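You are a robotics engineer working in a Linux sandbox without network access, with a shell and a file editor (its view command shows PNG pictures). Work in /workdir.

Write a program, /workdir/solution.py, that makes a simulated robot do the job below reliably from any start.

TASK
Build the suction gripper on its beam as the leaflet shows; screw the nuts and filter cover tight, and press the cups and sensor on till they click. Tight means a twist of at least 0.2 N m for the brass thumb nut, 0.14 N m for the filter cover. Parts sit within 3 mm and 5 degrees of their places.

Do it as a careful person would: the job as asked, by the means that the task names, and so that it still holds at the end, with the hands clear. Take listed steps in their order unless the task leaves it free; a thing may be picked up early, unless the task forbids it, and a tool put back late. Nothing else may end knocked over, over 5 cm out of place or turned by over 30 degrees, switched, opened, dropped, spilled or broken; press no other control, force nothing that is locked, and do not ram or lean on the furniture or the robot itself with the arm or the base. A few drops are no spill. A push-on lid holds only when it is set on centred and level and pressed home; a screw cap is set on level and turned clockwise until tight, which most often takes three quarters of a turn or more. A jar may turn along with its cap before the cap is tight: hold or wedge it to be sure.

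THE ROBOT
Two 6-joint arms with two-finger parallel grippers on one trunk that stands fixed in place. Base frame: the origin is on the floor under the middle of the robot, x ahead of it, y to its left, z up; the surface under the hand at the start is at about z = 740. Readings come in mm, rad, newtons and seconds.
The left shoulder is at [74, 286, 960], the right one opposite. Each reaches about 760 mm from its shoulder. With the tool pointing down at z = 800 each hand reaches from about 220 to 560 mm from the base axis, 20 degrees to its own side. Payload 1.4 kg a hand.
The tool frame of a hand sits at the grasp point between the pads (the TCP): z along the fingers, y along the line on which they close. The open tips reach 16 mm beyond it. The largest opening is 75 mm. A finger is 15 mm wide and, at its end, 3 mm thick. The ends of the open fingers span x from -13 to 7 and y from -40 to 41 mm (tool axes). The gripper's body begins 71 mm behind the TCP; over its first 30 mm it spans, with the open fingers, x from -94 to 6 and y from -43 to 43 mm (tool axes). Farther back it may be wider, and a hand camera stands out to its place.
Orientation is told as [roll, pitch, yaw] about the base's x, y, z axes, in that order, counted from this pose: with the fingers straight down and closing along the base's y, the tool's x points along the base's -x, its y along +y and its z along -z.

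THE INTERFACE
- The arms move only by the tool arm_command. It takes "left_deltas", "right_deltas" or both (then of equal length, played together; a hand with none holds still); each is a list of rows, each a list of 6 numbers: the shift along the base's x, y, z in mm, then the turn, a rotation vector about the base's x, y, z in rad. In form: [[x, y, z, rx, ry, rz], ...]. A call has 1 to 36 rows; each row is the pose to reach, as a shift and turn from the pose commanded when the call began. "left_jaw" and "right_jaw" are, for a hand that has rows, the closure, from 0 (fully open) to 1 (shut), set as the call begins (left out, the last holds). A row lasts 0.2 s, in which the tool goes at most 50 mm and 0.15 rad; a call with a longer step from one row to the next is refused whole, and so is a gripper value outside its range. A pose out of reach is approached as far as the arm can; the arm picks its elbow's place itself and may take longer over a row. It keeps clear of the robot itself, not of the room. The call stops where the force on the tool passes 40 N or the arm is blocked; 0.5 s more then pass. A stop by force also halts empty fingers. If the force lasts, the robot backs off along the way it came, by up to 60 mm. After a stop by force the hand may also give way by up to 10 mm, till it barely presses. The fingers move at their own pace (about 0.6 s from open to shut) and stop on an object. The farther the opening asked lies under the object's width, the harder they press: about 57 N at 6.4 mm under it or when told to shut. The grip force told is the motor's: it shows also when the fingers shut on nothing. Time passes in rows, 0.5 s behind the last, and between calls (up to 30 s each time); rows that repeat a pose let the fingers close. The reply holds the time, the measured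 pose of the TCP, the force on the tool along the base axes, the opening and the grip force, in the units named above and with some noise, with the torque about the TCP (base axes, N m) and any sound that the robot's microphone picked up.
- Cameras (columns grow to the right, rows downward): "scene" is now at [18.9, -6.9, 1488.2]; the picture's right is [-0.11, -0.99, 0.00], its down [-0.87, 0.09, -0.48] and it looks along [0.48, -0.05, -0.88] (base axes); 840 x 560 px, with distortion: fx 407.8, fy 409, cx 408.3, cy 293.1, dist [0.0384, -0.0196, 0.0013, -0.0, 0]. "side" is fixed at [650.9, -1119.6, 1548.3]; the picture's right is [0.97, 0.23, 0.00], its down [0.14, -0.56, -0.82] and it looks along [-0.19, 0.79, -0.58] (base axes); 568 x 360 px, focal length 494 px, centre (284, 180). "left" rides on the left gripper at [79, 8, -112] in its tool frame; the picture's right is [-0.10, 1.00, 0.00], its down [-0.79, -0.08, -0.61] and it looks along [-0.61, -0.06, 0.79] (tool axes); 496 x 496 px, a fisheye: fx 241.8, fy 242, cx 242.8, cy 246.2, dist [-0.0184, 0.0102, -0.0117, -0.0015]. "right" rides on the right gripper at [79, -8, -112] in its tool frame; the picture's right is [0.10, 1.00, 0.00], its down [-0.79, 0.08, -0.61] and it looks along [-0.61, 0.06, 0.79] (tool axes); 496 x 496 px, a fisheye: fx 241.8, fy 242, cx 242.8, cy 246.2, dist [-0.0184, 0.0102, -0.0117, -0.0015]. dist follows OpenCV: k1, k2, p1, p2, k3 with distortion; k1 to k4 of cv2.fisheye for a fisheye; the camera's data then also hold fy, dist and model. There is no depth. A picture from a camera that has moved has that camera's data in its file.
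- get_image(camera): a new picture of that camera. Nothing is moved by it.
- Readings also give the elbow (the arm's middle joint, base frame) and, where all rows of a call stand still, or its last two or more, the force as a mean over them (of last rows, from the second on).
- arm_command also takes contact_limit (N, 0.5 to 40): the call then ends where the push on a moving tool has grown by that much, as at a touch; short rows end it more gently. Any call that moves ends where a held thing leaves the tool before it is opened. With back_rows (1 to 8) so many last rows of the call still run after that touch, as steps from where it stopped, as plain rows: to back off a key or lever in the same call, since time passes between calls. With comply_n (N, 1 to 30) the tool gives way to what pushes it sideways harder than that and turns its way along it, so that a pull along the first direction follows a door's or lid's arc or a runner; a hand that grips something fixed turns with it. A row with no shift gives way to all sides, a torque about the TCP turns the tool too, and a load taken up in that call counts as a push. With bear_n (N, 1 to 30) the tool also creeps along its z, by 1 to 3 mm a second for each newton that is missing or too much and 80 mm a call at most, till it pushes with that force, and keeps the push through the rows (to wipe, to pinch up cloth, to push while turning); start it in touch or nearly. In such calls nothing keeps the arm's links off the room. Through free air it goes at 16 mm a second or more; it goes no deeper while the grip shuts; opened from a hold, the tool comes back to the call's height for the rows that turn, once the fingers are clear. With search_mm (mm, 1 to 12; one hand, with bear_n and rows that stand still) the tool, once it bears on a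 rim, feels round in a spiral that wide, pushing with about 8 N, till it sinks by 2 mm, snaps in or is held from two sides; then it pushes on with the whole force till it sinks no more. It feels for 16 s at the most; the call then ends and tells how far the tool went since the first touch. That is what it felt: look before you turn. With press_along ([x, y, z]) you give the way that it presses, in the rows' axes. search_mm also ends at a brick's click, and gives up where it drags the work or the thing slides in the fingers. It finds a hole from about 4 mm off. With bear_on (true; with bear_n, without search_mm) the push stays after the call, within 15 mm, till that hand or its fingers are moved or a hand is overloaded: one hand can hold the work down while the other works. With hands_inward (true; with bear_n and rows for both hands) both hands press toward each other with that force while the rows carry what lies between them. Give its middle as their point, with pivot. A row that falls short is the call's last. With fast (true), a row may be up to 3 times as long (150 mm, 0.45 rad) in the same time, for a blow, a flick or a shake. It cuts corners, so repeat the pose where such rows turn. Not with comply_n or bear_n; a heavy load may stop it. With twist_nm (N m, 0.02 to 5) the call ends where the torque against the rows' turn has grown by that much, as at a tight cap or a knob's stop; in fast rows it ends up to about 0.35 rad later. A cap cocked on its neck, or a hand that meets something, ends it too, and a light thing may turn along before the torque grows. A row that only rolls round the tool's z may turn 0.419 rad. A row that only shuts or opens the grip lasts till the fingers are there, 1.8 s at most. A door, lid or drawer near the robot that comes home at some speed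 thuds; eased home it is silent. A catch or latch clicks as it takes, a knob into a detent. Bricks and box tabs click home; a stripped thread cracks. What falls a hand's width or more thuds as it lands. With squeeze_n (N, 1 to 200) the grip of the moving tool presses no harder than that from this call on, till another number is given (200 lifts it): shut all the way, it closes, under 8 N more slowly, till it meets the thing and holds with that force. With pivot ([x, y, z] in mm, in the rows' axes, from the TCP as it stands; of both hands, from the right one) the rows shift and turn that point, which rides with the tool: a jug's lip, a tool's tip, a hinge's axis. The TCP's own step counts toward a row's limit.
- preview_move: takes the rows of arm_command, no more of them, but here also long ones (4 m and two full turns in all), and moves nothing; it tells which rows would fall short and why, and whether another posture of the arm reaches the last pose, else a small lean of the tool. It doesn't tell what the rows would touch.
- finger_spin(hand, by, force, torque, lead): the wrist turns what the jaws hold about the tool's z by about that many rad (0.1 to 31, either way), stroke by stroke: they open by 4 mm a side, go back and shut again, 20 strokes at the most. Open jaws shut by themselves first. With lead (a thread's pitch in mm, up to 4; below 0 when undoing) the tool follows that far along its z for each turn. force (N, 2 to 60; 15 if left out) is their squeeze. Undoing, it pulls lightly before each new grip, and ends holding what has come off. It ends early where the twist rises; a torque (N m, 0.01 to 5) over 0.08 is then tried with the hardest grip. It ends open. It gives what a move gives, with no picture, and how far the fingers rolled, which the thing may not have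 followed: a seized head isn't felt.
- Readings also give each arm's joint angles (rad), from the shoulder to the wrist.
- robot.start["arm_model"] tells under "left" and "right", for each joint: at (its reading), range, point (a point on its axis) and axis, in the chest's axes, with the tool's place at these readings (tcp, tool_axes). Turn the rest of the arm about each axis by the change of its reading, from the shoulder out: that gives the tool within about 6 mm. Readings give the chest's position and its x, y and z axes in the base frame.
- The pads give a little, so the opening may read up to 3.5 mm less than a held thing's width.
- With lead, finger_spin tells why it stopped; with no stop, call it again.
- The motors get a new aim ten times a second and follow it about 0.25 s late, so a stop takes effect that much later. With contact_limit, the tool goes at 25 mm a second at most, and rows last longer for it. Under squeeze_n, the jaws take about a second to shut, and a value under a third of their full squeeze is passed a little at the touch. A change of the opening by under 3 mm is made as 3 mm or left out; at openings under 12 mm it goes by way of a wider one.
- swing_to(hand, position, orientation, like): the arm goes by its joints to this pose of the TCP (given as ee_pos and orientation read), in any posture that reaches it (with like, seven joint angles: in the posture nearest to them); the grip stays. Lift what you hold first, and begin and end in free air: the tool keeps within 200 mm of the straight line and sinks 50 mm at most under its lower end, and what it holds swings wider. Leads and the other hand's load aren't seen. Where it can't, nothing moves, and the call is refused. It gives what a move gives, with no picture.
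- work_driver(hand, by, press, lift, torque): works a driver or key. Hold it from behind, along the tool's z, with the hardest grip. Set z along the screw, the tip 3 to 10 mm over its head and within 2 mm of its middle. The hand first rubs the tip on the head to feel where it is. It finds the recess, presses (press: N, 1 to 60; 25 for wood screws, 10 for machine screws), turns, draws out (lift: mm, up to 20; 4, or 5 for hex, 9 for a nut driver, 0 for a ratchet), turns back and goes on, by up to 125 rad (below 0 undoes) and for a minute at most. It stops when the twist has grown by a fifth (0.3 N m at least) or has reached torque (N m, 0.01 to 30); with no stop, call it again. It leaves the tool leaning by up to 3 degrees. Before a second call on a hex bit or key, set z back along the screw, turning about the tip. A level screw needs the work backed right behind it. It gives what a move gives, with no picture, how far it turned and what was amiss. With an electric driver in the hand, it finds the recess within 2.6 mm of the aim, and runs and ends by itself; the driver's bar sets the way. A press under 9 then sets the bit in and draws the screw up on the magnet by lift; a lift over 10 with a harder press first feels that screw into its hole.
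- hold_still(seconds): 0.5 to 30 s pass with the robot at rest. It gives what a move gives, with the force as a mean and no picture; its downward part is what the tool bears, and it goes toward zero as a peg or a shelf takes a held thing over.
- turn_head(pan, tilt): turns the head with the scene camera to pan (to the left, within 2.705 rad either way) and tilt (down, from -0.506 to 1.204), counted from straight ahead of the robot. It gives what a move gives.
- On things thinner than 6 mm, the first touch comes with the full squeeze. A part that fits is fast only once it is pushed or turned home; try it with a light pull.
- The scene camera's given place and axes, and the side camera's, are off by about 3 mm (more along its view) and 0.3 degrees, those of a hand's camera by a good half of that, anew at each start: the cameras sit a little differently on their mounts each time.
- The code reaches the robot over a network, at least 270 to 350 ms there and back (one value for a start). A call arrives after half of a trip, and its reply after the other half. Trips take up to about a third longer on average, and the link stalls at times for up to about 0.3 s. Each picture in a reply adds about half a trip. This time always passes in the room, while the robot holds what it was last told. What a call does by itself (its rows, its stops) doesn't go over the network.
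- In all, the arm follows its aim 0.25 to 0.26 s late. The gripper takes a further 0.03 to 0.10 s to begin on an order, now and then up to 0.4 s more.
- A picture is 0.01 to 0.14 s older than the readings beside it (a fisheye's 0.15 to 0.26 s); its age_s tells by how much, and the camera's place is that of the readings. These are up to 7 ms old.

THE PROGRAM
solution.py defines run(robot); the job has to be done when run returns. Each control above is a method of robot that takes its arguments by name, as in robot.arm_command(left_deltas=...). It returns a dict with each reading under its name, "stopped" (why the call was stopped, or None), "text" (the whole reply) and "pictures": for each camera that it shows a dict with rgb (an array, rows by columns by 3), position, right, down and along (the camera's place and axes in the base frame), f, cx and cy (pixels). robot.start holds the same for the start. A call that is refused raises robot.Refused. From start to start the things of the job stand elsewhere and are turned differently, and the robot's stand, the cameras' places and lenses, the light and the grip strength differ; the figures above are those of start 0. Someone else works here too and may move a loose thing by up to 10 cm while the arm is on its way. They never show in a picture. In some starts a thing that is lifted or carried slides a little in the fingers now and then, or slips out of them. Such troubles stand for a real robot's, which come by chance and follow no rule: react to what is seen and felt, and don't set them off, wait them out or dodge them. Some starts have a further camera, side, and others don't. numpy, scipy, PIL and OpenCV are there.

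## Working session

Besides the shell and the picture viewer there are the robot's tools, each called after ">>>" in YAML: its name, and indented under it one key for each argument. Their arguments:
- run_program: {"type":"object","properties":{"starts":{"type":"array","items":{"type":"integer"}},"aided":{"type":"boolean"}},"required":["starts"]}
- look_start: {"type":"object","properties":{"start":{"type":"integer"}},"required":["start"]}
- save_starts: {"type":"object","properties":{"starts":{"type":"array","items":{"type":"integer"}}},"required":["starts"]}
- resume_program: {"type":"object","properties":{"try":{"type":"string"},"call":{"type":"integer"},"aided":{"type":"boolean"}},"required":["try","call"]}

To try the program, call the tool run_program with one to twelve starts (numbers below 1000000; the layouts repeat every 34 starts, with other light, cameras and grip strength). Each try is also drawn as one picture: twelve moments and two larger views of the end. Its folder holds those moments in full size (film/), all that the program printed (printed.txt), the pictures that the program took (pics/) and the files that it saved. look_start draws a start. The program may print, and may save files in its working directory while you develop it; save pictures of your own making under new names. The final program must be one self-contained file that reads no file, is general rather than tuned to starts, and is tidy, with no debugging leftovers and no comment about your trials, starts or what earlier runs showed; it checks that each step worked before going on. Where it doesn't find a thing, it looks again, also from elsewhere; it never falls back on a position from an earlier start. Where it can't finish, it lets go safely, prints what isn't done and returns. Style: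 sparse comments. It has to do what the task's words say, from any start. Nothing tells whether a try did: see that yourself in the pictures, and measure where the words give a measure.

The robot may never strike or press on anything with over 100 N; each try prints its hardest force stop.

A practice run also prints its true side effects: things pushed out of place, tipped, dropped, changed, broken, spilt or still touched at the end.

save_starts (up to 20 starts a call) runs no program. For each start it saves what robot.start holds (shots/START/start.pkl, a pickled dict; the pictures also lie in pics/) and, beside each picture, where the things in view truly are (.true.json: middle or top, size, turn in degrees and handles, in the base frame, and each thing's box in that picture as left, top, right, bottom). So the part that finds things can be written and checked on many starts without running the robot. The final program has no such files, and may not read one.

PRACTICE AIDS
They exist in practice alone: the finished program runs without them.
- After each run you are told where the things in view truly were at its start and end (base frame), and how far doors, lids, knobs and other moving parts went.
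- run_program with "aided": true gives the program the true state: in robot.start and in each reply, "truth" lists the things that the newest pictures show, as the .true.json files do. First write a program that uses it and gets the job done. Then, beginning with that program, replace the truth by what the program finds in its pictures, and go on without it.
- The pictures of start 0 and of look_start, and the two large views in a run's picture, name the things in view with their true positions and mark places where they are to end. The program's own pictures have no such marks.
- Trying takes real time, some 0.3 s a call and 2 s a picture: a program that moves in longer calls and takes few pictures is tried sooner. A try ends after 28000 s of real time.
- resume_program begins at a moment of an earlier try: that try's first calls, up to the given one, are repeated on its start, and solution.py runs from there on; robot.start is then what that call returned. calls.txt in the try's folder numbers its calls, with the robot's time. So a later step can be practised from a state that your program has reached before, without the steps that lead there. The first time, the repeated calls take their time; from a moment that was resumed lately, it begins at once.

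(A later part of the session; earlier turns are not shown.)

>>> run_program:
  starts: [36,57,3,5,9,14,21,22,25,29,33,44]
  aided: true

```text
start 36: the program ran to its end; ended at 2185 s after 918 calls; force stops 0; side effects: none; picture: runs/043_start36/film.png
truly, at the start (base frame, mm): blue cross arm middle [388.0, 58.0, 763.0], turned 9.0 degrees; blue cross arm middle [440.0, 52.0, 763.0], turned -177.0 degrees; blue cross arm middle [405.0, 218.0, 763.0], turned 171.0 degrees; blue cross arm middle [478.0, 336.0, 763.0], turned -161.0 degrees; white filter element middle [341.0, -217.0, 751.0], turned 122.0 degrees; brass thumb nut middle [636.0, 374.0, 752.0], turned -69.0 degrees; red suction cup middle [512.0, 151.0, 751.0], turned 69.0 degrees; red suction cup middle [463.0, -329.0, 751.0], turned 143.0 degrees; brass thumb nut middle [524.0, 52.0, 747.0], turned 145.0 degrees; red suction cup middle [518.0, -202.0, 751.0], turned 110.0 degrees; red suction cup middle [455.0, -409.0, 751.0], turned 24.0 degrees; brass thumb nut middle [516.0, 105.0, 747.0], turned 84.0 degrees; red suction cup middle [660.0, -107.0, 751.0], turned -70.0 degrees; red suction cup middle [679.0, -232.0, 751.0], turned 165.0 degrees; brass thumb nut middle [758.0, 222.0, 747.0], turned 9.0 degrees; red suction cup middle [656.0, -32.0, 751.0], turned 87.0 degrees
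truly, at the end (base frame, mm): blue cross arm middle [593.0, -70.0, 798.0], turned -90.0 degrees; blue cross arm middle [593.0, -162.0, 798.0], turned 90.0 degrees; blue cross arm middle [593.0, 23.0, 798.0], turned -90.0 degrees; blue cross arm middle [593.0, 116.0, 798.0], turned 90.0 degrees; white filter element middle [341.0, -217.0, 751.0], turned 122.0 degrees; brass thumb nut middle [593.0, -69.0, 803.0], turned 160.0 degrees; red suction cup middle [512.0, 151.0, 751.0], turned 69.0 degrees; red suction cup middle [463.0, -329.0, 751.0], turned 143.0 degrees; brass thumb nut middle [530.0, 14.0, 747.0], turned -111.0 degrees; red suction cup middle [518.0, -202.0, 751.0], turned 110.0 degrees; red suction cup middle [455.0, -409.0, 751.0], turned 24.0 degrees; brass thumb nut middle [593.0, -162.0, 803.0], turned 12.0 degrees; red suction cup middle [453.0, 93.0, 751.0], turned -19.0 degrees; red suction cup middle [679.0, -232.0, 751.0], turned 165.0 degrees; brass thumb nut middle [763.0, 220.0, 747.0], turned 15.0 degrees; red suction cup middle [409.0, -294.0, 751.0], turned 70.0 degrees
Stopped: the nut takes too many tries
Not done: nut, nut, cup, cup, cup, cup, cup, cup, cup, cup, filter, cover, sensor

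start 57: the program ran to its end; ended at 1747 s after 747 calls; force stops 0; side effects: none; picture: runs/043_start57/film.png
truly, at the start (base frame, mm): blue cross arm middle [505.0, 16.0, 763.0], turned -172.0 degrees; blue cross arm middle [455.0, 92.0, 763.0], turned -1.0 degrees; blue cross arm middle [552.0, 395.0, 763.0], turned 55.0 degrees; blue cross arm middle [412.0, 319.0, 763.0], turned 130.0 degrees; white filter element middle [530.0, -234.0, 751.0], turned 98.0 degrees; brass thumb nut middle [464.0, 223.0, 747.0], turned 107.0 degrees; red suction cup middle [362.0, 162.0, 751.0], turned 33.0 degrees; red suction cup middle [689.0, -46.0, 751.0], turned 167.0 degrees; brass thumb nut middle [672.0, 178.0, 747.0], turned 26.0 degrees; red suction cup middle [341.0, -118.0, 751.0], turned -161.0 degrees; red suction cup middle [680.0, -137.0, 751.0], turned 51.0 degrees; brass thumb nut middle [793.0, 272.0, 747.0], turned -178.0 degrees; red suction cup middle [517.0, -120.0, 751.0], turned 18.0 degrees; red suction cup middle [484.0, -379.0, 751.0], turned 96.0 degrees; brass thumb nut middle [662.0, 121.0, 747.0], turned 57.0 degrees; red suction cup middle [458.0, -86.0, 759.0], turned 42.0 degrees
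truly, at the end (base frame, mm): blue cross arm middle [593.0, 23.0, 798.0], turned -88.0 degrees; blue cross arm middle [593.0, -69.0, 798.0], turned -90.0 degrees; blue cross arm middle [593.0, -161.0, 798.0], turned -90.0 degrees; blue cross arm middle [593.0, 116.0, 798.0], turned 92.0 degrees; white filter element middle [530.0, -234.0, 751.0], turned 98.0 degrees; brass thumb nut middle [593.0, 116.0, 803.0], turned 58.0 degrees; red suction cup middle [362.0, 162.0, 751.0], turned 33.0 degrees; red suction cup middle [505.0, -438.0, 751.0], turned 131.0 degrees; brass thumb nut middle [593.0, 23.0, 803.0], turned -27.0 degrees; red suction cup middle [341.0, -118.0, 751.0], turned -161.0 degrees; red suction cup middle [435.0, -420.0, 751.0], turned 21.0 degrees; brass thumb nut middle [793.0, 272.0, 747.0], turned -178.0 degrees; red suction cup middle [517.0, -120.0, 751.0], turned 18.0 degrees; red suction cup middle [484.0, -379.0, 751.0], turned 96.0 degrees; brass thumb nut middle [654.0, 132.0, 752.0], turned 59.0 degrees; red suction cup middle [457.0, -85.0, 759.0], turned 43.0 degrees
Stopped: the nut takes too many tries
Not done: nut, nut, cup, cup, cup, cup, cup, cup, cup, cup, filter, cover, sensor

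start 3: the program ran to its end; ended at 4230 s after 1879 calls; force stops 0; side effects: none; picture: runs/043_start3/film.png
truly, at the start (base frame, mm): blue cross arm middle [319.0, 26.0, 763.0], turned -93.0 degrees; blue cross arm middle [246.0, 227.0, 763.0], turned 0.0 degrees; blue cross arm middle [341.0, 411.0, 763.0], turned 54.0 degrees; blue cross arm middle [372.0, 165.0, 763.0], turned 173.0 degrees; white filter element middle [628.0, -279.0, 751.0], turned 45.0 degrees; brass thumb nut middle [595.0, 183.0, 747.0], turned -11.0 degrees; red suction cup middle [276.0, 110.0, 751.0], turned -133.0 degrees; red suction cup middle [403.0, -259.0, 751.0], turned 106.0 degrees; brass thumb nut middle [608.0, 278.0, 747.0], turned -85.0 degrees; red suction cup middle [302.0, -285.0, 751.0], turned -91.0 degrees; red suction cup middle [431.0, 21.0, 751.0], turned 18.0 degrees; brass thumb nut middle [296.0, 236.0, 747.0], turned 52.0 degrees; red suction cup middle [323.0, 89.0, 751.0], turned -110.0 degrees; red suction cup middle [259.0, -236.0, 751.0], turned 86.0 degrees; brass thumb nut middle [389.0, 321.0, 747.0], turned 94.0 degrees; red suction cup middle [419.0, -143.0, 751.0], turned -137.0 degrees
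truly, at the end (base frame, mm): blue cross arm middle [493.0, -111.0, 798.0], turned -90.0 degrees; blue cross arm middle [493.0, 74.0, 798.0], turned 91.0 degrees; blue cross arm middle [493.0, 166.0, 798.0], turned 91.0 degrees; blue cross arm middle [493.0, -19.0, 798.0], turned -90.0 degrees; white filter element middle [628.0, -279.0, 751.0], turned 45.0 degrees; brass thumb nut middle [493.0, 73.0, 803.0], turned -74.0 degrees; red suction cup middle [437.0, 165.0, 825.0], turned -93.0 degrees; red suction cup middle [549.0, -111.0, 825.0], turned 126.0 degrees; brass thumb nut middle [493.0, -19.0, 803.0], turned -149.0 degrees; red suction cup middle [437.0, 73.0, 825.0], turned -40.0 degrees; red suction cup middle [549.0, 166.0, 827.0], turned -89.0 degrees; brass thumb nut middle [493.0, 166.0, 803.0], turned 21.0 degrees; red suction cup middle [549.0, 75.0, 825.0], turned -93.0 degrees; red suction cup middle [437.0, -19.0, 825.0], turned 55.0 degrees; brass thumb nut middle [493.0, -111.0, 803.0], turned 15.0 degrees; red suction cup middle [549.0, -19.0, 825.0], turned -169.0 degrees
Stopped: time
Not done: cup, filter, cover, sensor

start 5: the program ran to its end; ended at 3941 s after 1828 calls; force stops 1, the hardest at 40 N; side effects: none; picture: runs/043_start5/film.png
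truly, at the start (base frame, mm): blue cross arm middle [414.0, 165.0, 763.0], turned 175.0 degrees; blue cross arm middle [315.0, 80.0, 763.0], turned 171.0 degrees; blue cross arm middle [272.0, 241.0, 763.0], turned -25.0 degrees; blue cross arm middle [331.0, 411.0, 763.0], turned 127.0 degrees; white filter element middle [574.0, -32.0, 751.0], turned 8.0 degrees; brass thumb nut middle [582.0, 92.0, 747.0], turned 153.0 degrees; red suction cup middle [340.0, 253.0, 751.0], turned 54.0 degrees; red suction cup middle [344.0, 185.0, 751.0], turned 167.0 degrees; brass thumb nut middle [369.0, 322.0, 747.0], turned -162.0 degrees; red suction cup middle [403.0, -150.0, 751.0], turned 152.0 degrees; red suction cup middle [529.0, -364.0, 751.0], turned 101.0 degrees; brass thumb nut middle [619.0, 263.0, 747.0], turned 99.0 degrees; red suction cup middle [333.0, -341.0, 751.0], turned 122.0 degrees; red suction cup middle [591.0, 12.0, 751.0], turned -13.0 degrees; brass thumb nut middle [616.0, 352.0, 747.0], turned -140.0 degrees; red suction cup middle [417.0, 30.0, 751.0], turned 50.0 degrees
truly, at the end (base frame, mm): blue cross arm middle [493.0, 74.0, 798.0], turned -90.0 degrees; blue cross arm middle [493.0, -112.0, 798.0], turned 90.0 degrees; blue cross arm middle [492.0, 166.0, 798.0], turned -90.0 degrees; blue cross arm middle [493.0, -19.0, 798.0], turned 90.0 degrees; white filter element middle [493.0, -171.0, 806.0], turned -22.0 degrees; brass thumb nut middle [493.0, 166.0, 803.0], turned 126.0 degrees; red suction cup middle [436.0, 166.0, 825.0], turned 64.0 degrees; red suction cup middle [549.0, 74.0, 825.0], turned 166.0 degrees; brass thumb nut middle [493.0, 73.0, 803.0], turned 114.0 degrees; red suction cup middle [549.0, -111.0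, 825.0], turned 150.0 degrees; red suction cup middle [437.0, 73.0, 825.0], turned 152.0 degrees; brass thumb nut middle [493.0, -19.0, 803.0], turned 34.0 degrees; red suction cup middle [437.0, -20.0, 825.0], turned 160.0 degrees; red suction cup middle [548.0, 166.0, 825.0], turned 43.0 degrees; brass thumb nut middle [493.0, -111.0, 803.0], turned 139.0 degrees; red suction cup middle [549.0, -19.0, 825.0], turned 50.0 degrees
The suction gripper is built.

start 9: the program ran to its end; ended at 3837 s after 1693 calls; force stops 0; side effects: gr cup4 on the floor; picture: runs/043_start9/film.png
truly, at the start (base frame, mm): blue cross arm middle [359.0, 40.0, 763.0], turned 4.0 degrees; blue cross arm middle [404.0, 61.0, 763.0], turned -2.0 degrees; blue cross arm middle [310.0, 273.0, 763.0], turned -4.0 degrees; blue cross arm middle [381.0, 284.0, 763.0], turned 3.0 degrees; white filter element middle [623.0, -300.0, 751.0], turned -59.0 degrees; brass thumb nut middle [651.0, 264.0, 755.0], turned 34.0 degrees; red suction cup middle [284.0, 1.0, 751.0], turned 33.0 degrees; red suction cup middle [600.0, -176.0, 751.0], turned -2.0 degrees; brass thumb nut middle [466.0, 25.0, 747.0], turned -132.0 degrees; red suction cup middle [478.0, 128.0, 751.0], turned -77.0 degrees; red suction cup middle [433.0, -133.0, 759.0], turned 170.0 degrees; brass thumb nut middle [496.0, 378.0, 747.0], turned -93.0 degrees; red suction cup middle [480.0, -223.0, 751.0], turned -70.0 degrees; red suction cup middle [301.0, -58.0, 751.0], turned -14.0 degrees; brass thumb nut middle [462.0, 193.0, 747.0], turned -59.0 degrees; red suction cup middle [389.0, -405.0, 751.0], turned 158.0 degrees
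truly, at the end (base frame, mm): blue cross arm middle [543.0, -162.0, 798.0], turned -90.0 degrees; blue cross arm middle [544.0, -70.0, 798.0], turned -89.0 degrees; blue cross arm middle [543.0, 23.0, 798.0], turned -88.0 degrees; blue cross arm middle [543.0, 115.0, 798.0], turned 92.0 degrees; white filter element middle [623.0, -300.0, 751.0], turned -59.0 degrees; brass thumb nut middle [543.0, -69.0, 803.0], turned -59.0 degrees; red suction cup middle [599.0, 25.0, 825.0], turned 91.0 degrees; red suction cup middle [599.0, -162.0, 825.0], turned 15.0 degrees; brass thumb nut middle [543.0, -162.0, 803.0], turned 161.0 degrees; red suction cup middle [485.0, 21.0, 829.0], turned -167.0 degrees; red suction cup middle [599.0, 117.0, 825.0], turned -152.0 degrees; brass thumb nut middle [543.0, 23.0, 803.0], turned -167.0 degrees; red suction cup middle [816.0, -62.0, 10.0], turned 7.0 degrees; red suction cup middle [487.0, 114.0, 825.0], turned 13.0 degrees; brass thumb nut middle [543.0, 115.0, 803.0], turned -96.0 degrees; red suction cup middle [388.0, 41.0, 751.0], turned 122.0 degrees
Stopped: time
Not done: cup, cup, cup, cup, filter, cover, sensor

start 14: the program ran to its end; ended at 3941 s after 1787 calls; force stops 0; side effects: none; picture: runs/043_start14/film.png
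truly, at the start (base frame, mm): blue cross arm middle [351.0, 60.0, 763.0], turned 9.0 degrees; blue cross arm middle [455.0, 89.0, 763.0], turned 147.0 degrees; blue cross arm middle [337.0, 283.0, 763.0], turned -7.0 degrees; blue cross arm middle [435.0, 246.0, 763.0], turned 14.0 degrees; white filter element middle [332.0, -290.0, 751.0], turned -160.0 degrees; brass thumb nut middle [627.0, 253.0, 747.0], turned -144.0 degrees; red suction cup middle [431.0, -381.0, 751.0], turned 153.0 degrees; red suction cup middle [311.0, -160.0, 751.0], turned 50.0 degrees; brass thumb nut middle [472.0, 392.0, 747.0], turned 79.0 degrees; red suction cup middle [522.0, -424.0, 751.0], turned -169.0 degrees; red suction cup middle [402.0, -13.0, 751.0], turned -175.0 degrees; brass thumb nut middle [452.0, -28.0, 747.0], turned -7.0 degrees; red suction cup middle [655.0, -280.0, 751.0], turned 104.0 degrees; red suction cup middle [624.0, -66.0, 751.0], turned 170.0 degrees; brass thumb nut middle [592.0, 370.0, 747.0], turned 148.0 degrees; red suction cup middle [469.0, -104.0, 751.0], turned -159.0 degrees
truly, at the end (base frame, mm): blue cross arm middle [543.0, -161.0, 798.0], turned -90.0 degrees; blue cross arm middle [543.0, -69.0, 798.0], turned 91.0 degrees; blue cross arm middle [543.0, 117.0, 798.0], turned -89.0 degrees; blue cross arm middle [543.0, 24.0, 798.0], turned 92.0 degrees; brass thumb nut middle [543.0, 24.0, 803.0], turned 166.0 degrees; red suction cup middle [487.0, 23.0, 825.0], turned -165.0 degrees; red suction cup middle [487.0, -161.0, 825.0], turned 59.0 degrees; brass thumb nut middle [543.0, -68.0, 803.0], turned -66.0 degrees; red suction cup middle [599.0, -161.0, 825.0], turned -139.0 degrees; red suction cup middle [599.0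, 118.0, 825.0], turned -142.0 degrees; brass thumb nut middle [543.0, -161.0, 803.0], turned -66.0 degrees; red suction cup middle [599.0, 26.0, 825.0], turned 139.0 degrees; red suction cup middle [487.0, 115.0, 825.0], turned -119.0 degrees; brass thumb nut middle [543.0, 116.0, 803.0], turned 78.0 degrees; red suction cup middle [599.0, -68.0, 825.0], turned -174.0 degrees; red suction cup middle [487.0, -70.0, 825.0], turned -173.0 degrees
The suction gripper is built.

start 21: the program ran to its end; ended at 4375 s after 1985 calls; force stops 0; side effects: none; picture: runs/043_start21/film.png
truly, at the start (base frame, mm): blue cross arm middle [347.0, 179.0, 763.0], turned -177.0 degrees; blue cross arm middle [487.0, 25.0, 763.0], turned -1.0 degrees; blue cross arm middle [512.0, 383.0, 763.0], turned 96.0 degrees; blue cross arm middle [398.0, 236.0, 763.0], turned 7.0 degrees; white filter element middle [459.0, -210.0, 751.0], turned -111.0 degrees; brass thumb nut middle [648.0, 208.0, 747.0], turned -120.0 degrees; red suction cup middle [403.0, -230.0, 759.0], turned -82.0 degrees; red suction cup middle [482.0, -257.0, 751.0], turned -105.0 degrees; brass thumb nut middle [453.0, 233.0, 747.0], turned 167.0 degrees; red suction cup middle [457.0, -129.0, 751.0], turned -60.0 degrees; red suction cup middle [644.0, -202.0, 751.0], turned 116.0 degrees; brass thumb nut middle [637.0, 26.0, 747.0], turned -71.0 degrees; red suction cup middle [444.0, 30.0, 751.0], turned -41.0 degrees; red suction cup middle [498.0, 151.0, 751.0], turned 110.0 degrees; brass thumb nut middle [345.0, 293.0, 747.0], turned 2.0 degrees; red suction cup middle [382.0, -13.0, 751.0], turned -33.0 degrees
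truly, at the end (base frame, mm): blue cross arm middle [543.0, -161.0, 798.0], turned 90.0 degrees; blue cross arm middle [543.0, -69.0, 798.0], turned -90.0 degrees; blue cross arm middle [543.0, 24.0, 798.0], turned 92.0 degrees; blue cross arm middle [543.0, 116.0, 798.0], turned 92.0 degrees; white filter element middle [459.0, -210.0, 751.0], turned -111.0 degrees; brass thumb nut middle [543.0, -69.0, 803.0], turned 175.0 degrees; red suction cup middle [496.0, -67.0, 750.0], turned 69.0 degrees; red suction cup middle [487.0, -162.0, 825.0], turned -68.0 degrees; brass thumb nut middle [543.0, 24.0, 803.0], turned 119.0 degrees; red suction cup middle [599.0, -69.0, 825.0], turned -42.0 degrees; red suction cup middle [444.0, -142.0, 751.0], turned 105.0 degrees; brass thumb nut middle [543.0, -161.0, 803.0], turned -155.0 degrees; red suction cup middle [599.0, -161.0, 825.0], turned -56.0 degrees; red suction cup middle [487.0, 22.0, 825.0], turned 132.0 degrees; brass thumb nut middle [543.0, 116.0, 803.0], turned -54.0 degrees; red suction cup middle [599.0, 26.0, 825.0], turned -23.0 degrees
Stopped: time
Not done: cup, cup, filter, cover, sensor

start 22: the program ran to its end; ended at 4049 s after 1805 calls; force stops 1, the hardest at 40 N; side effects: none; picture: runs/043_start22/film.png
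truly, at the start (base frame, mm): blue cross arm middle [353.0, 104.0, 763.0], turned -1.0 degrees; blue cross arm middle [403.0, 21.0, 763.0], turned 176.0 degrees; blue cross arm middle [269.0, 243.0, 763.0], turned -8.0 degrees; blue cross arm middle [340.0, 388.0, 763.0], turned 162.0 degrees; white filter element middle [372.0, -228.0, 751.0], turned -13.0 degrees; brass thumb nut middle [643.0, 255.0, 747.0], turned 9.0 degrees; red suction cup middle [288.0, 58.0, 751.0], turned 73.0 degrees; red suction cup middle [287.0, -34.0, 759.0], turned -104.0 degrees; brass thumb nut middle [646.0, 428.0, 747.0], turned 15.0 degrees; red suction cup middle [266.0, -274.0, 751.0], turned -145.0 degrees; red suction cup middle [403.0, -132.0, 751.0], turned 116.0 degrees; brass thumb nut middle [416.0, 129.0, 747.0], turned -121.0 degrees; red suction cup middle [431.0, 197.0, 751.0], turned -167.0 degrees; red suction cup middle [335.0, -386.0, 751.0], turned -38.0 degrees; brass thumb nut middle [564.0, -88.0, 747.0], turned -121.0 degrees; red suction cup middle [346.0, -34.0, 759.0], turned -143.0 degrees
truly, at the end (base frame, mm): blue cross arm middle [493.0, -111.0, 798.0], turned -90.0 degrees; blue cross arm middle [493.0, -19.0, 798.0], turned 90.0 degrees; blue cross arm middle [493.0, 166.0, 798.0], turned 90.0 degrees; blue cross arm middle [493.0, 74.0, 798.0], turned 90.0 degrees; white filter element middle [372.0, -228.0, 751.0], turned -13.0 degrees; brass thumb nut middle [493.0, 74.0, 803.0], turned -34.0 degrees; red suction cup middle [549.0, 166.0, 825.0], turned 99.0 degrees; red suction cup middle [437.0, 166.0, 825.0], turned -87.0 degrees; brass thumb nut middle [493.0, 166.0, 803.0], turned -105.0 degrees; red suction cup middle [441.0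, 45.0, 750.0], turned -146.0 degrees; red suction cup middle [549.0, -19.0, 825.0], turned 114.0 degrees; brass thumb nut middle [493.0, -111.0, 803.0], turned -174.0 degrees; red suction cup middle [550.0, 74.0, 827.0], turned -100.0 degrees; red suction cup middle [549.0, -111.0, 825.0], turned -2.0 degrees; brass thumb nut middle [493.0, -19.0, 803.0], turned -152.0 degrees; red suction cup middle [437.0, -111.0, 825.0], turned -179.0 degrees
Stopped: time
Not done: cup, cup, cup, filter, cover, sensor

start 25: the program ran to its end; ended at 3073 s after 1469 calls; force stops 1, the hardest at 40 N; side effects: none; picture: runs/043_start25/film.png
truly, at the start (base frame, mm): blue cross arm middle [372.0, 31.0, 763.0], turned 127.0 degrees; blue cross arm middle [386.0, 219.0, 763.0], turned -5.0 degrees; blue cross arm middle [327.0, 265.0, 763.0], turned 2.0 degrees; blue cross arm middle [478.0, 141.0, 763.0], turned 168.0 degrees; white filter element middle [469.0, -224.0, 751.0], turned 78.0 degrees; brass thumb nut middle [313.0, 138.0, 747.0], turned 76.0 degrees; red suction cup middle [472.0, -123.0, 751.0], turned 118.0 degrees; red suction cup middle [602.0, -170.0, 751.0], turned -96.0 degrees; brass thumb nut middle [440.0, 279.0, 747.0], turned -97.0 degrees; red suction cup middle [412.0, -446.0, 751.0], turned 171.0 degrees; red suction cup middle [450.0, -62.0, 751.0], turned 32.0 degrees; brass thumb nut middle [476.0, -8.0, 747.0], turned -77.0 degrees; red suction cup middle [313.0, -123.0, 751.0], turned 115.0 degrees; red suction cup middle [644.0, -342.0, 751.0], turned -169.0 degrees; brass thumb nut middle [632.0, 345.0, 747.0], turned -87.0 degrees; red suction cup middle [629.0, -238.0, 751.0], turned -43.0 degrees
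truly, at the end (base frame, mm): blue cross arm middle [543.0, -161.0, 798.0], turned 90.0 degrees; blue cross arm middle [543.0, 24.0, 798.0], turned 90.0 degrees; blue cross arm middle [327.0, 265.0, 763.0], turned 2.0 degrees; blue cross arm middle [543.0, 116.0, 798.0], turned -90.0 degrees; white filter element middle [469.0, -224.0, 751.0], turned 78.0 degrees; brass thumb nut middle [313.0, 138.0, 747.0], turned 76.0 degrees; red suction cup middle [472.0, -123.0, 751.0], turned 118.0 degrees; red suction cup middle [373.0, -396.0, 751.0], turned -123.0 degrees; brass thumb nut middle [440.0, 279.0, 747.0], turned -97.0 degrees; red suction cup middle [412.0, -446.0, 751.0], turned 171.0 degrees; red suction cup middle [450.0, -62.0, 751.0], turned 32.0 degrees; brass thumb nut middle [476.0, -8.0, 747.0], turned -77.0 degrees; red suction cup middle [313.0, -123.0, 751.0], turned 115.0 degrees; red suction cup middle [644.0, -342.0, 751.0], turned -169.0 degrees; brass thumb nut middle [632.0, 345.0, 747.0], turned -87.0 degrees; red suction cup middle [629.0, -238.0, 751.0], turned -43.0 degrees
Stopped: the cross arm takes too many tries
Not done: cross arm, nut, nut, nut, nut, cup, cup, cup, cup, cup, cup, cup, cup, filter, cover, sensor

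start 29: the program ran to its end; ended at 3980 s after 1848 calls; force stops 0; side effects: none; picture: runs/043_start29/film.png
truly, at the start (base frame, mm): blue cross arm middle [292.0, 60.0, 763.0], turned -166.0 degrees; blue cross arm middle [349.0, 92.0, 763.0], turned 1.0 degrees; blue cross arm middle [296.0, 254.0, 763.0], turned 3.0 degrees; blue cross arm middle [379.0, 261.0, 763.0], turned 164.0 degrees; white filter element middle [245.0, -101.0, 751.0], turned -63.0 degrees; brass thumb nut middle [371.0, 373.0, 747.0], turned 160.0 degrees; red suction cup middle [552.0, -185.0, 751.0], turned 150.0 degrees; red suction cup middle [417.0, 102.0, 751.0], turned 117.0 degrees; brass thumb nut middle [433.0, 154.0, 747.0], turned 8.0 degrees; red suction cup middle [406.0, -335.0, 751.0], turned 17.0 degrees; red suction cup middle [421.0, 58.0, 751.0], turned -82.0 degrees; brass thumb nut middle [556.0, 359.0, 747.0], turned 2.0 degrees; red suction cup middle [445.0, -159.0, 751.0], turned -79.0 degrees; red suction cup middle [563.0, -92.0, 751.0], turned -110.0 degrees; brass thumb nut middle [496.0, 387.0, 747.0], turned -147.0 degrees; red suction cup middle [371.0, -431.0, 751.0], turned -162.0 degrees
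truly, at the end (base frame, mm): blue cross arm middle [493.0, -70.0, 798.0], turned 90.0 degrees; blue cross arm middle [494.0, -162.0, 798.0], turned -90.0 degrees; blue cross arm middle [493.0, 23.0, 798.0], turned 91.0 degrees; blue cross arm middle [493.0, 116.0, 798.0], turned 90.0 degrees; white filter element middle [493.0, -221.0, 806.0], turned -175.0 degrees; brass thumb nut middle [493.0, 116.0, 803.0], turned 105.0 degrees; red suction cup middle [437.0, -70.0, 825.0], turned 167.0 degrees; red suction cup middle [549.0, 116.0, 825.0], turned 120.0 degrees; brass thumb nut middle [493.0, -69.0, 803.0], turned 13.0 degrees; red suction cup middle [549.0, 24.0, 825.0], turned 62.0 degrees; red suction cup middle [437.0, 23.0, 825.0], turned 18.0 degrees; brass thumb nut middle [493.0, 23.0, 803.0], turned -53.0 degrees; red suction cup middle [549.0, -69.0, 825.0], turned -71.0 degrees; red suction cup middle [438.0, -162.0, 825.0], turned -119.0 degrees; brass thumb nut middle [493.0, -162.0, 803.0], turned 103.0 degrees; red suction cup middle [437.0, 116.0, 825.0], turned -150.0 degrees
Stopped: time
Not done: sensor

start 33: the program ran to its end; ended at 4426 s after 1974 calls; force stops 0; side effects: none; picture: runs/043_start33/film.png
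truly, at the start (base frame, mm): blue cross arm middle [200.0, 148.0, 763.0], turned -177.0 degrees; blue cross arm middle [326.0, 67.0, 763.0], turned 172.0 degrees; blue cross arm middle [256.0, 195.0, 763.0], turned 9.0 degrees; blue cross arm middle [294.0, 356.0, 763.0], turned 86.0 degrees; white filter element middle [357.0, -233.0, 751.0], turned -1.0 degrees; brass thumb nut middle [383.0, 157.0, 747.0], turned -135.0 degrees; red suction cup middle [510.0, -31.0, 751.0], turned 60.0 degrees; red suction cup middle [351.0, -181.0, 751.0], turned 57.0 degrees; brass thumb nut middle [514.0, 129.0, 747.0], turned -137.0 degrees; red suction cup middle [375.0, 87.0, 751.0], turned 170.0 degrees; red suction cup middle [585.0, -339.0, 751.0], turned 82.0 degrees; brass thumb nut middle [526.0, 359.0, 747.0], turned 99.0 degrees; red suction cup middle [282.0, -34.0, 751.0], turned 135.0 degrees; red suction cup middle [244.0, -351.0, 751.0], turned 140.0 degrees; brass thumb nut middle [255.0, 69.0, 747.0], turned -89.0 degrees; red suction cup middle [249.0, -130.0, 759.0], turned -14.0 degrees
truly, at the end (base frame, mm): blue cross arm middle [443.0, -69.0, 798.0], turned 91.0 degrees; blue cross arm middle [443.0, -161.0, 798.0], turned 90.0 degrees; blue cross arm middle [443.0, 23.0, 798.0], turned 91.0 degrees; blue cross arm middle [443.0, 116.0, 798.0], turned 92.0 degrees; white filter element middle [357.0, -233.0, 751.0], turned -1.0 degrees; brass thumb nut middle [443.0, -69.0, 803.0], turned -149.0 degrees; red suction cup middle [499.0, 24.0, 825.0], turned 152.0 degrees; red suction cup middle [499.0, -68.0, 825.0], turned 64.0 degrees; brass thumb nut middle [443.0, 116.0, 803.0], turned -167.0 degrees; red suction cup middle [484.0, -28.0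, 750.0], turned -107.0 degrees; red suction cup middle [387.0, 23.0, 825.0], turned 119.0 degrees; brass thumb nut middle [443.0, 23.0, 803.0], turned 27.0 degrees; red suction cup middle [499.0, 118.0, 825.0], turned -179.0 degrees; red suction cup middle [387.0, 114.0, 825.0], turned -170.0 degrees; brass thumb nut middle [443.0, -162.0, 803.0], turned -157.0 degrees; red suction cup middle [387.0, -162.0, 825.0], turned -63.0 degrees
Stopped: time
Not done: cup, filter, cover, sensor

start 44: the program ran to its end; ended at 1800 s after 723 calls; force stops 0; side effects: none; picture: runs/043_start44/film.png
truly, at the start (base frame, mm): blue cross arm middle [244.0, 72.0, 763.0], turned 2.0 degrees; blue cross arm middle [312.0, 62.0, 763.0], turned 9.0 degrees; blue cross arm middle [384.0, 92.0, 763.0], turned -3.0 degrees; blue cross arm middle [262.0, 259.0, 763.0], turned 2.0 degrees; white filter element middle [370.0, -284.0, 751.0], turned -150.0 degrees; brass thumb nut middle [515.0, 188.0, 747.0], turned -67.0 degrees; red suction cup middle [361.0, -231.0, 751.0], turned -24.0 degrees; red suction cup middle [215.0, -192.0, 751.0], turned 36.0 degrees; brass thumb nut middle [456.0, 238.0, 755.0], turned 170.0 degrees; red suction cup middle [414.0, -402.0, 751.0], turned -60.0 degrees; red suction cup middle [515.0, -167.0, 751.0], turned -87.0 degrees; brass thumb nut middle [519.0, 348.0, 747.0], turned 9.0 degrees; red suction cup middle [342.0, -420.0, 751.0], turned 103.0 degrees; red suction cup middle [371.0, -137.0, 751.0], turned -119.0 degrees; brass thumb nut middle [195.0, 106.0, 747.0], turned 19.0 degrees; red suction cup middle [535.0, -28.0, 751.0], turned 74.0 degrees
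truly, at the end (base frame, mm): blue cross arm middle [443.0, 116.0, 798.0], turned 90.0 degrees; blue cross arm middle [443.0, -162.0, 798.0], turned -90.0 degrees; blue cross arm middle [443.0, -69.0, 798.0], turned -89.0 degrees; blue cross arm middle [443.0, 24.0, 798.0], turned 90.0 degrees; white filter element middle [370.0, -284.0, 751.0], turned -150.0 degrees; brass thumb nut middle [443.0, 116.0, 803.0], turned -115.0 degrees; red suction cup middle [361.0, -231.0, 751.0], turned -24.0 degrees; red suction cup middle [215.0, -192.0, 751.0], turned 36.0 degrees; brass thumb nut middle [443.0, -69.0, 803.0], turned 146.0 degrees; red suction cup middle [414.0, -402.0, 751.0], turned -60.0 degrees; red suction cup middle [517.0, -402.0, 751.0], turned -119.0 degrees; brass thumb nut middle [443.0, 23.0, 803.0], turned -76.0 degrees; red suction cup middle [342.0, -420.0, 751.0], turned 103.0 degrees; red suction cup middle [556.0, -290.0, 751.0], turned -146.0 degrees; brass thumb nut middle [195.0, 106.0, 747.0], turned 19.0 degrees; red suction cup middle [535.0, -28.0, 751.0], turned 74.0 degrees
Stopped: the nut takes too many tries
Not done: nut, cup, cup, cup, cup, cup, cup, cup, cup, filter, cover, sensor
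```

```bash
cd /workdir; df -h . | tail -1; cat tmp/ot.sh; bash tmp/ot.sh 043 150
```

```text
/dev/vda        252G   34G   48G  42% /
#!/bin/bash
# troubles with the move before, repeated lines collapsed
grep -E "TROUBLE|=====|END| press |screw |Traceback" runs/$1/log.txt | sed -E 's/h\(\(0, 0, [0-9]+\), (None|[0-9]), 0\) //; s/Trouble\(//; s/ +/ /g' | grep -B1 TROUBLE | grep -v '^--' | awk '{k=$0; sub(/^ *[0-9]+ [0-9.]+ /,"",k); if (k!=last) print; last=k}' | cut -c1-${2:-130}grep: runs/043/log.txt: No such file or directory
```

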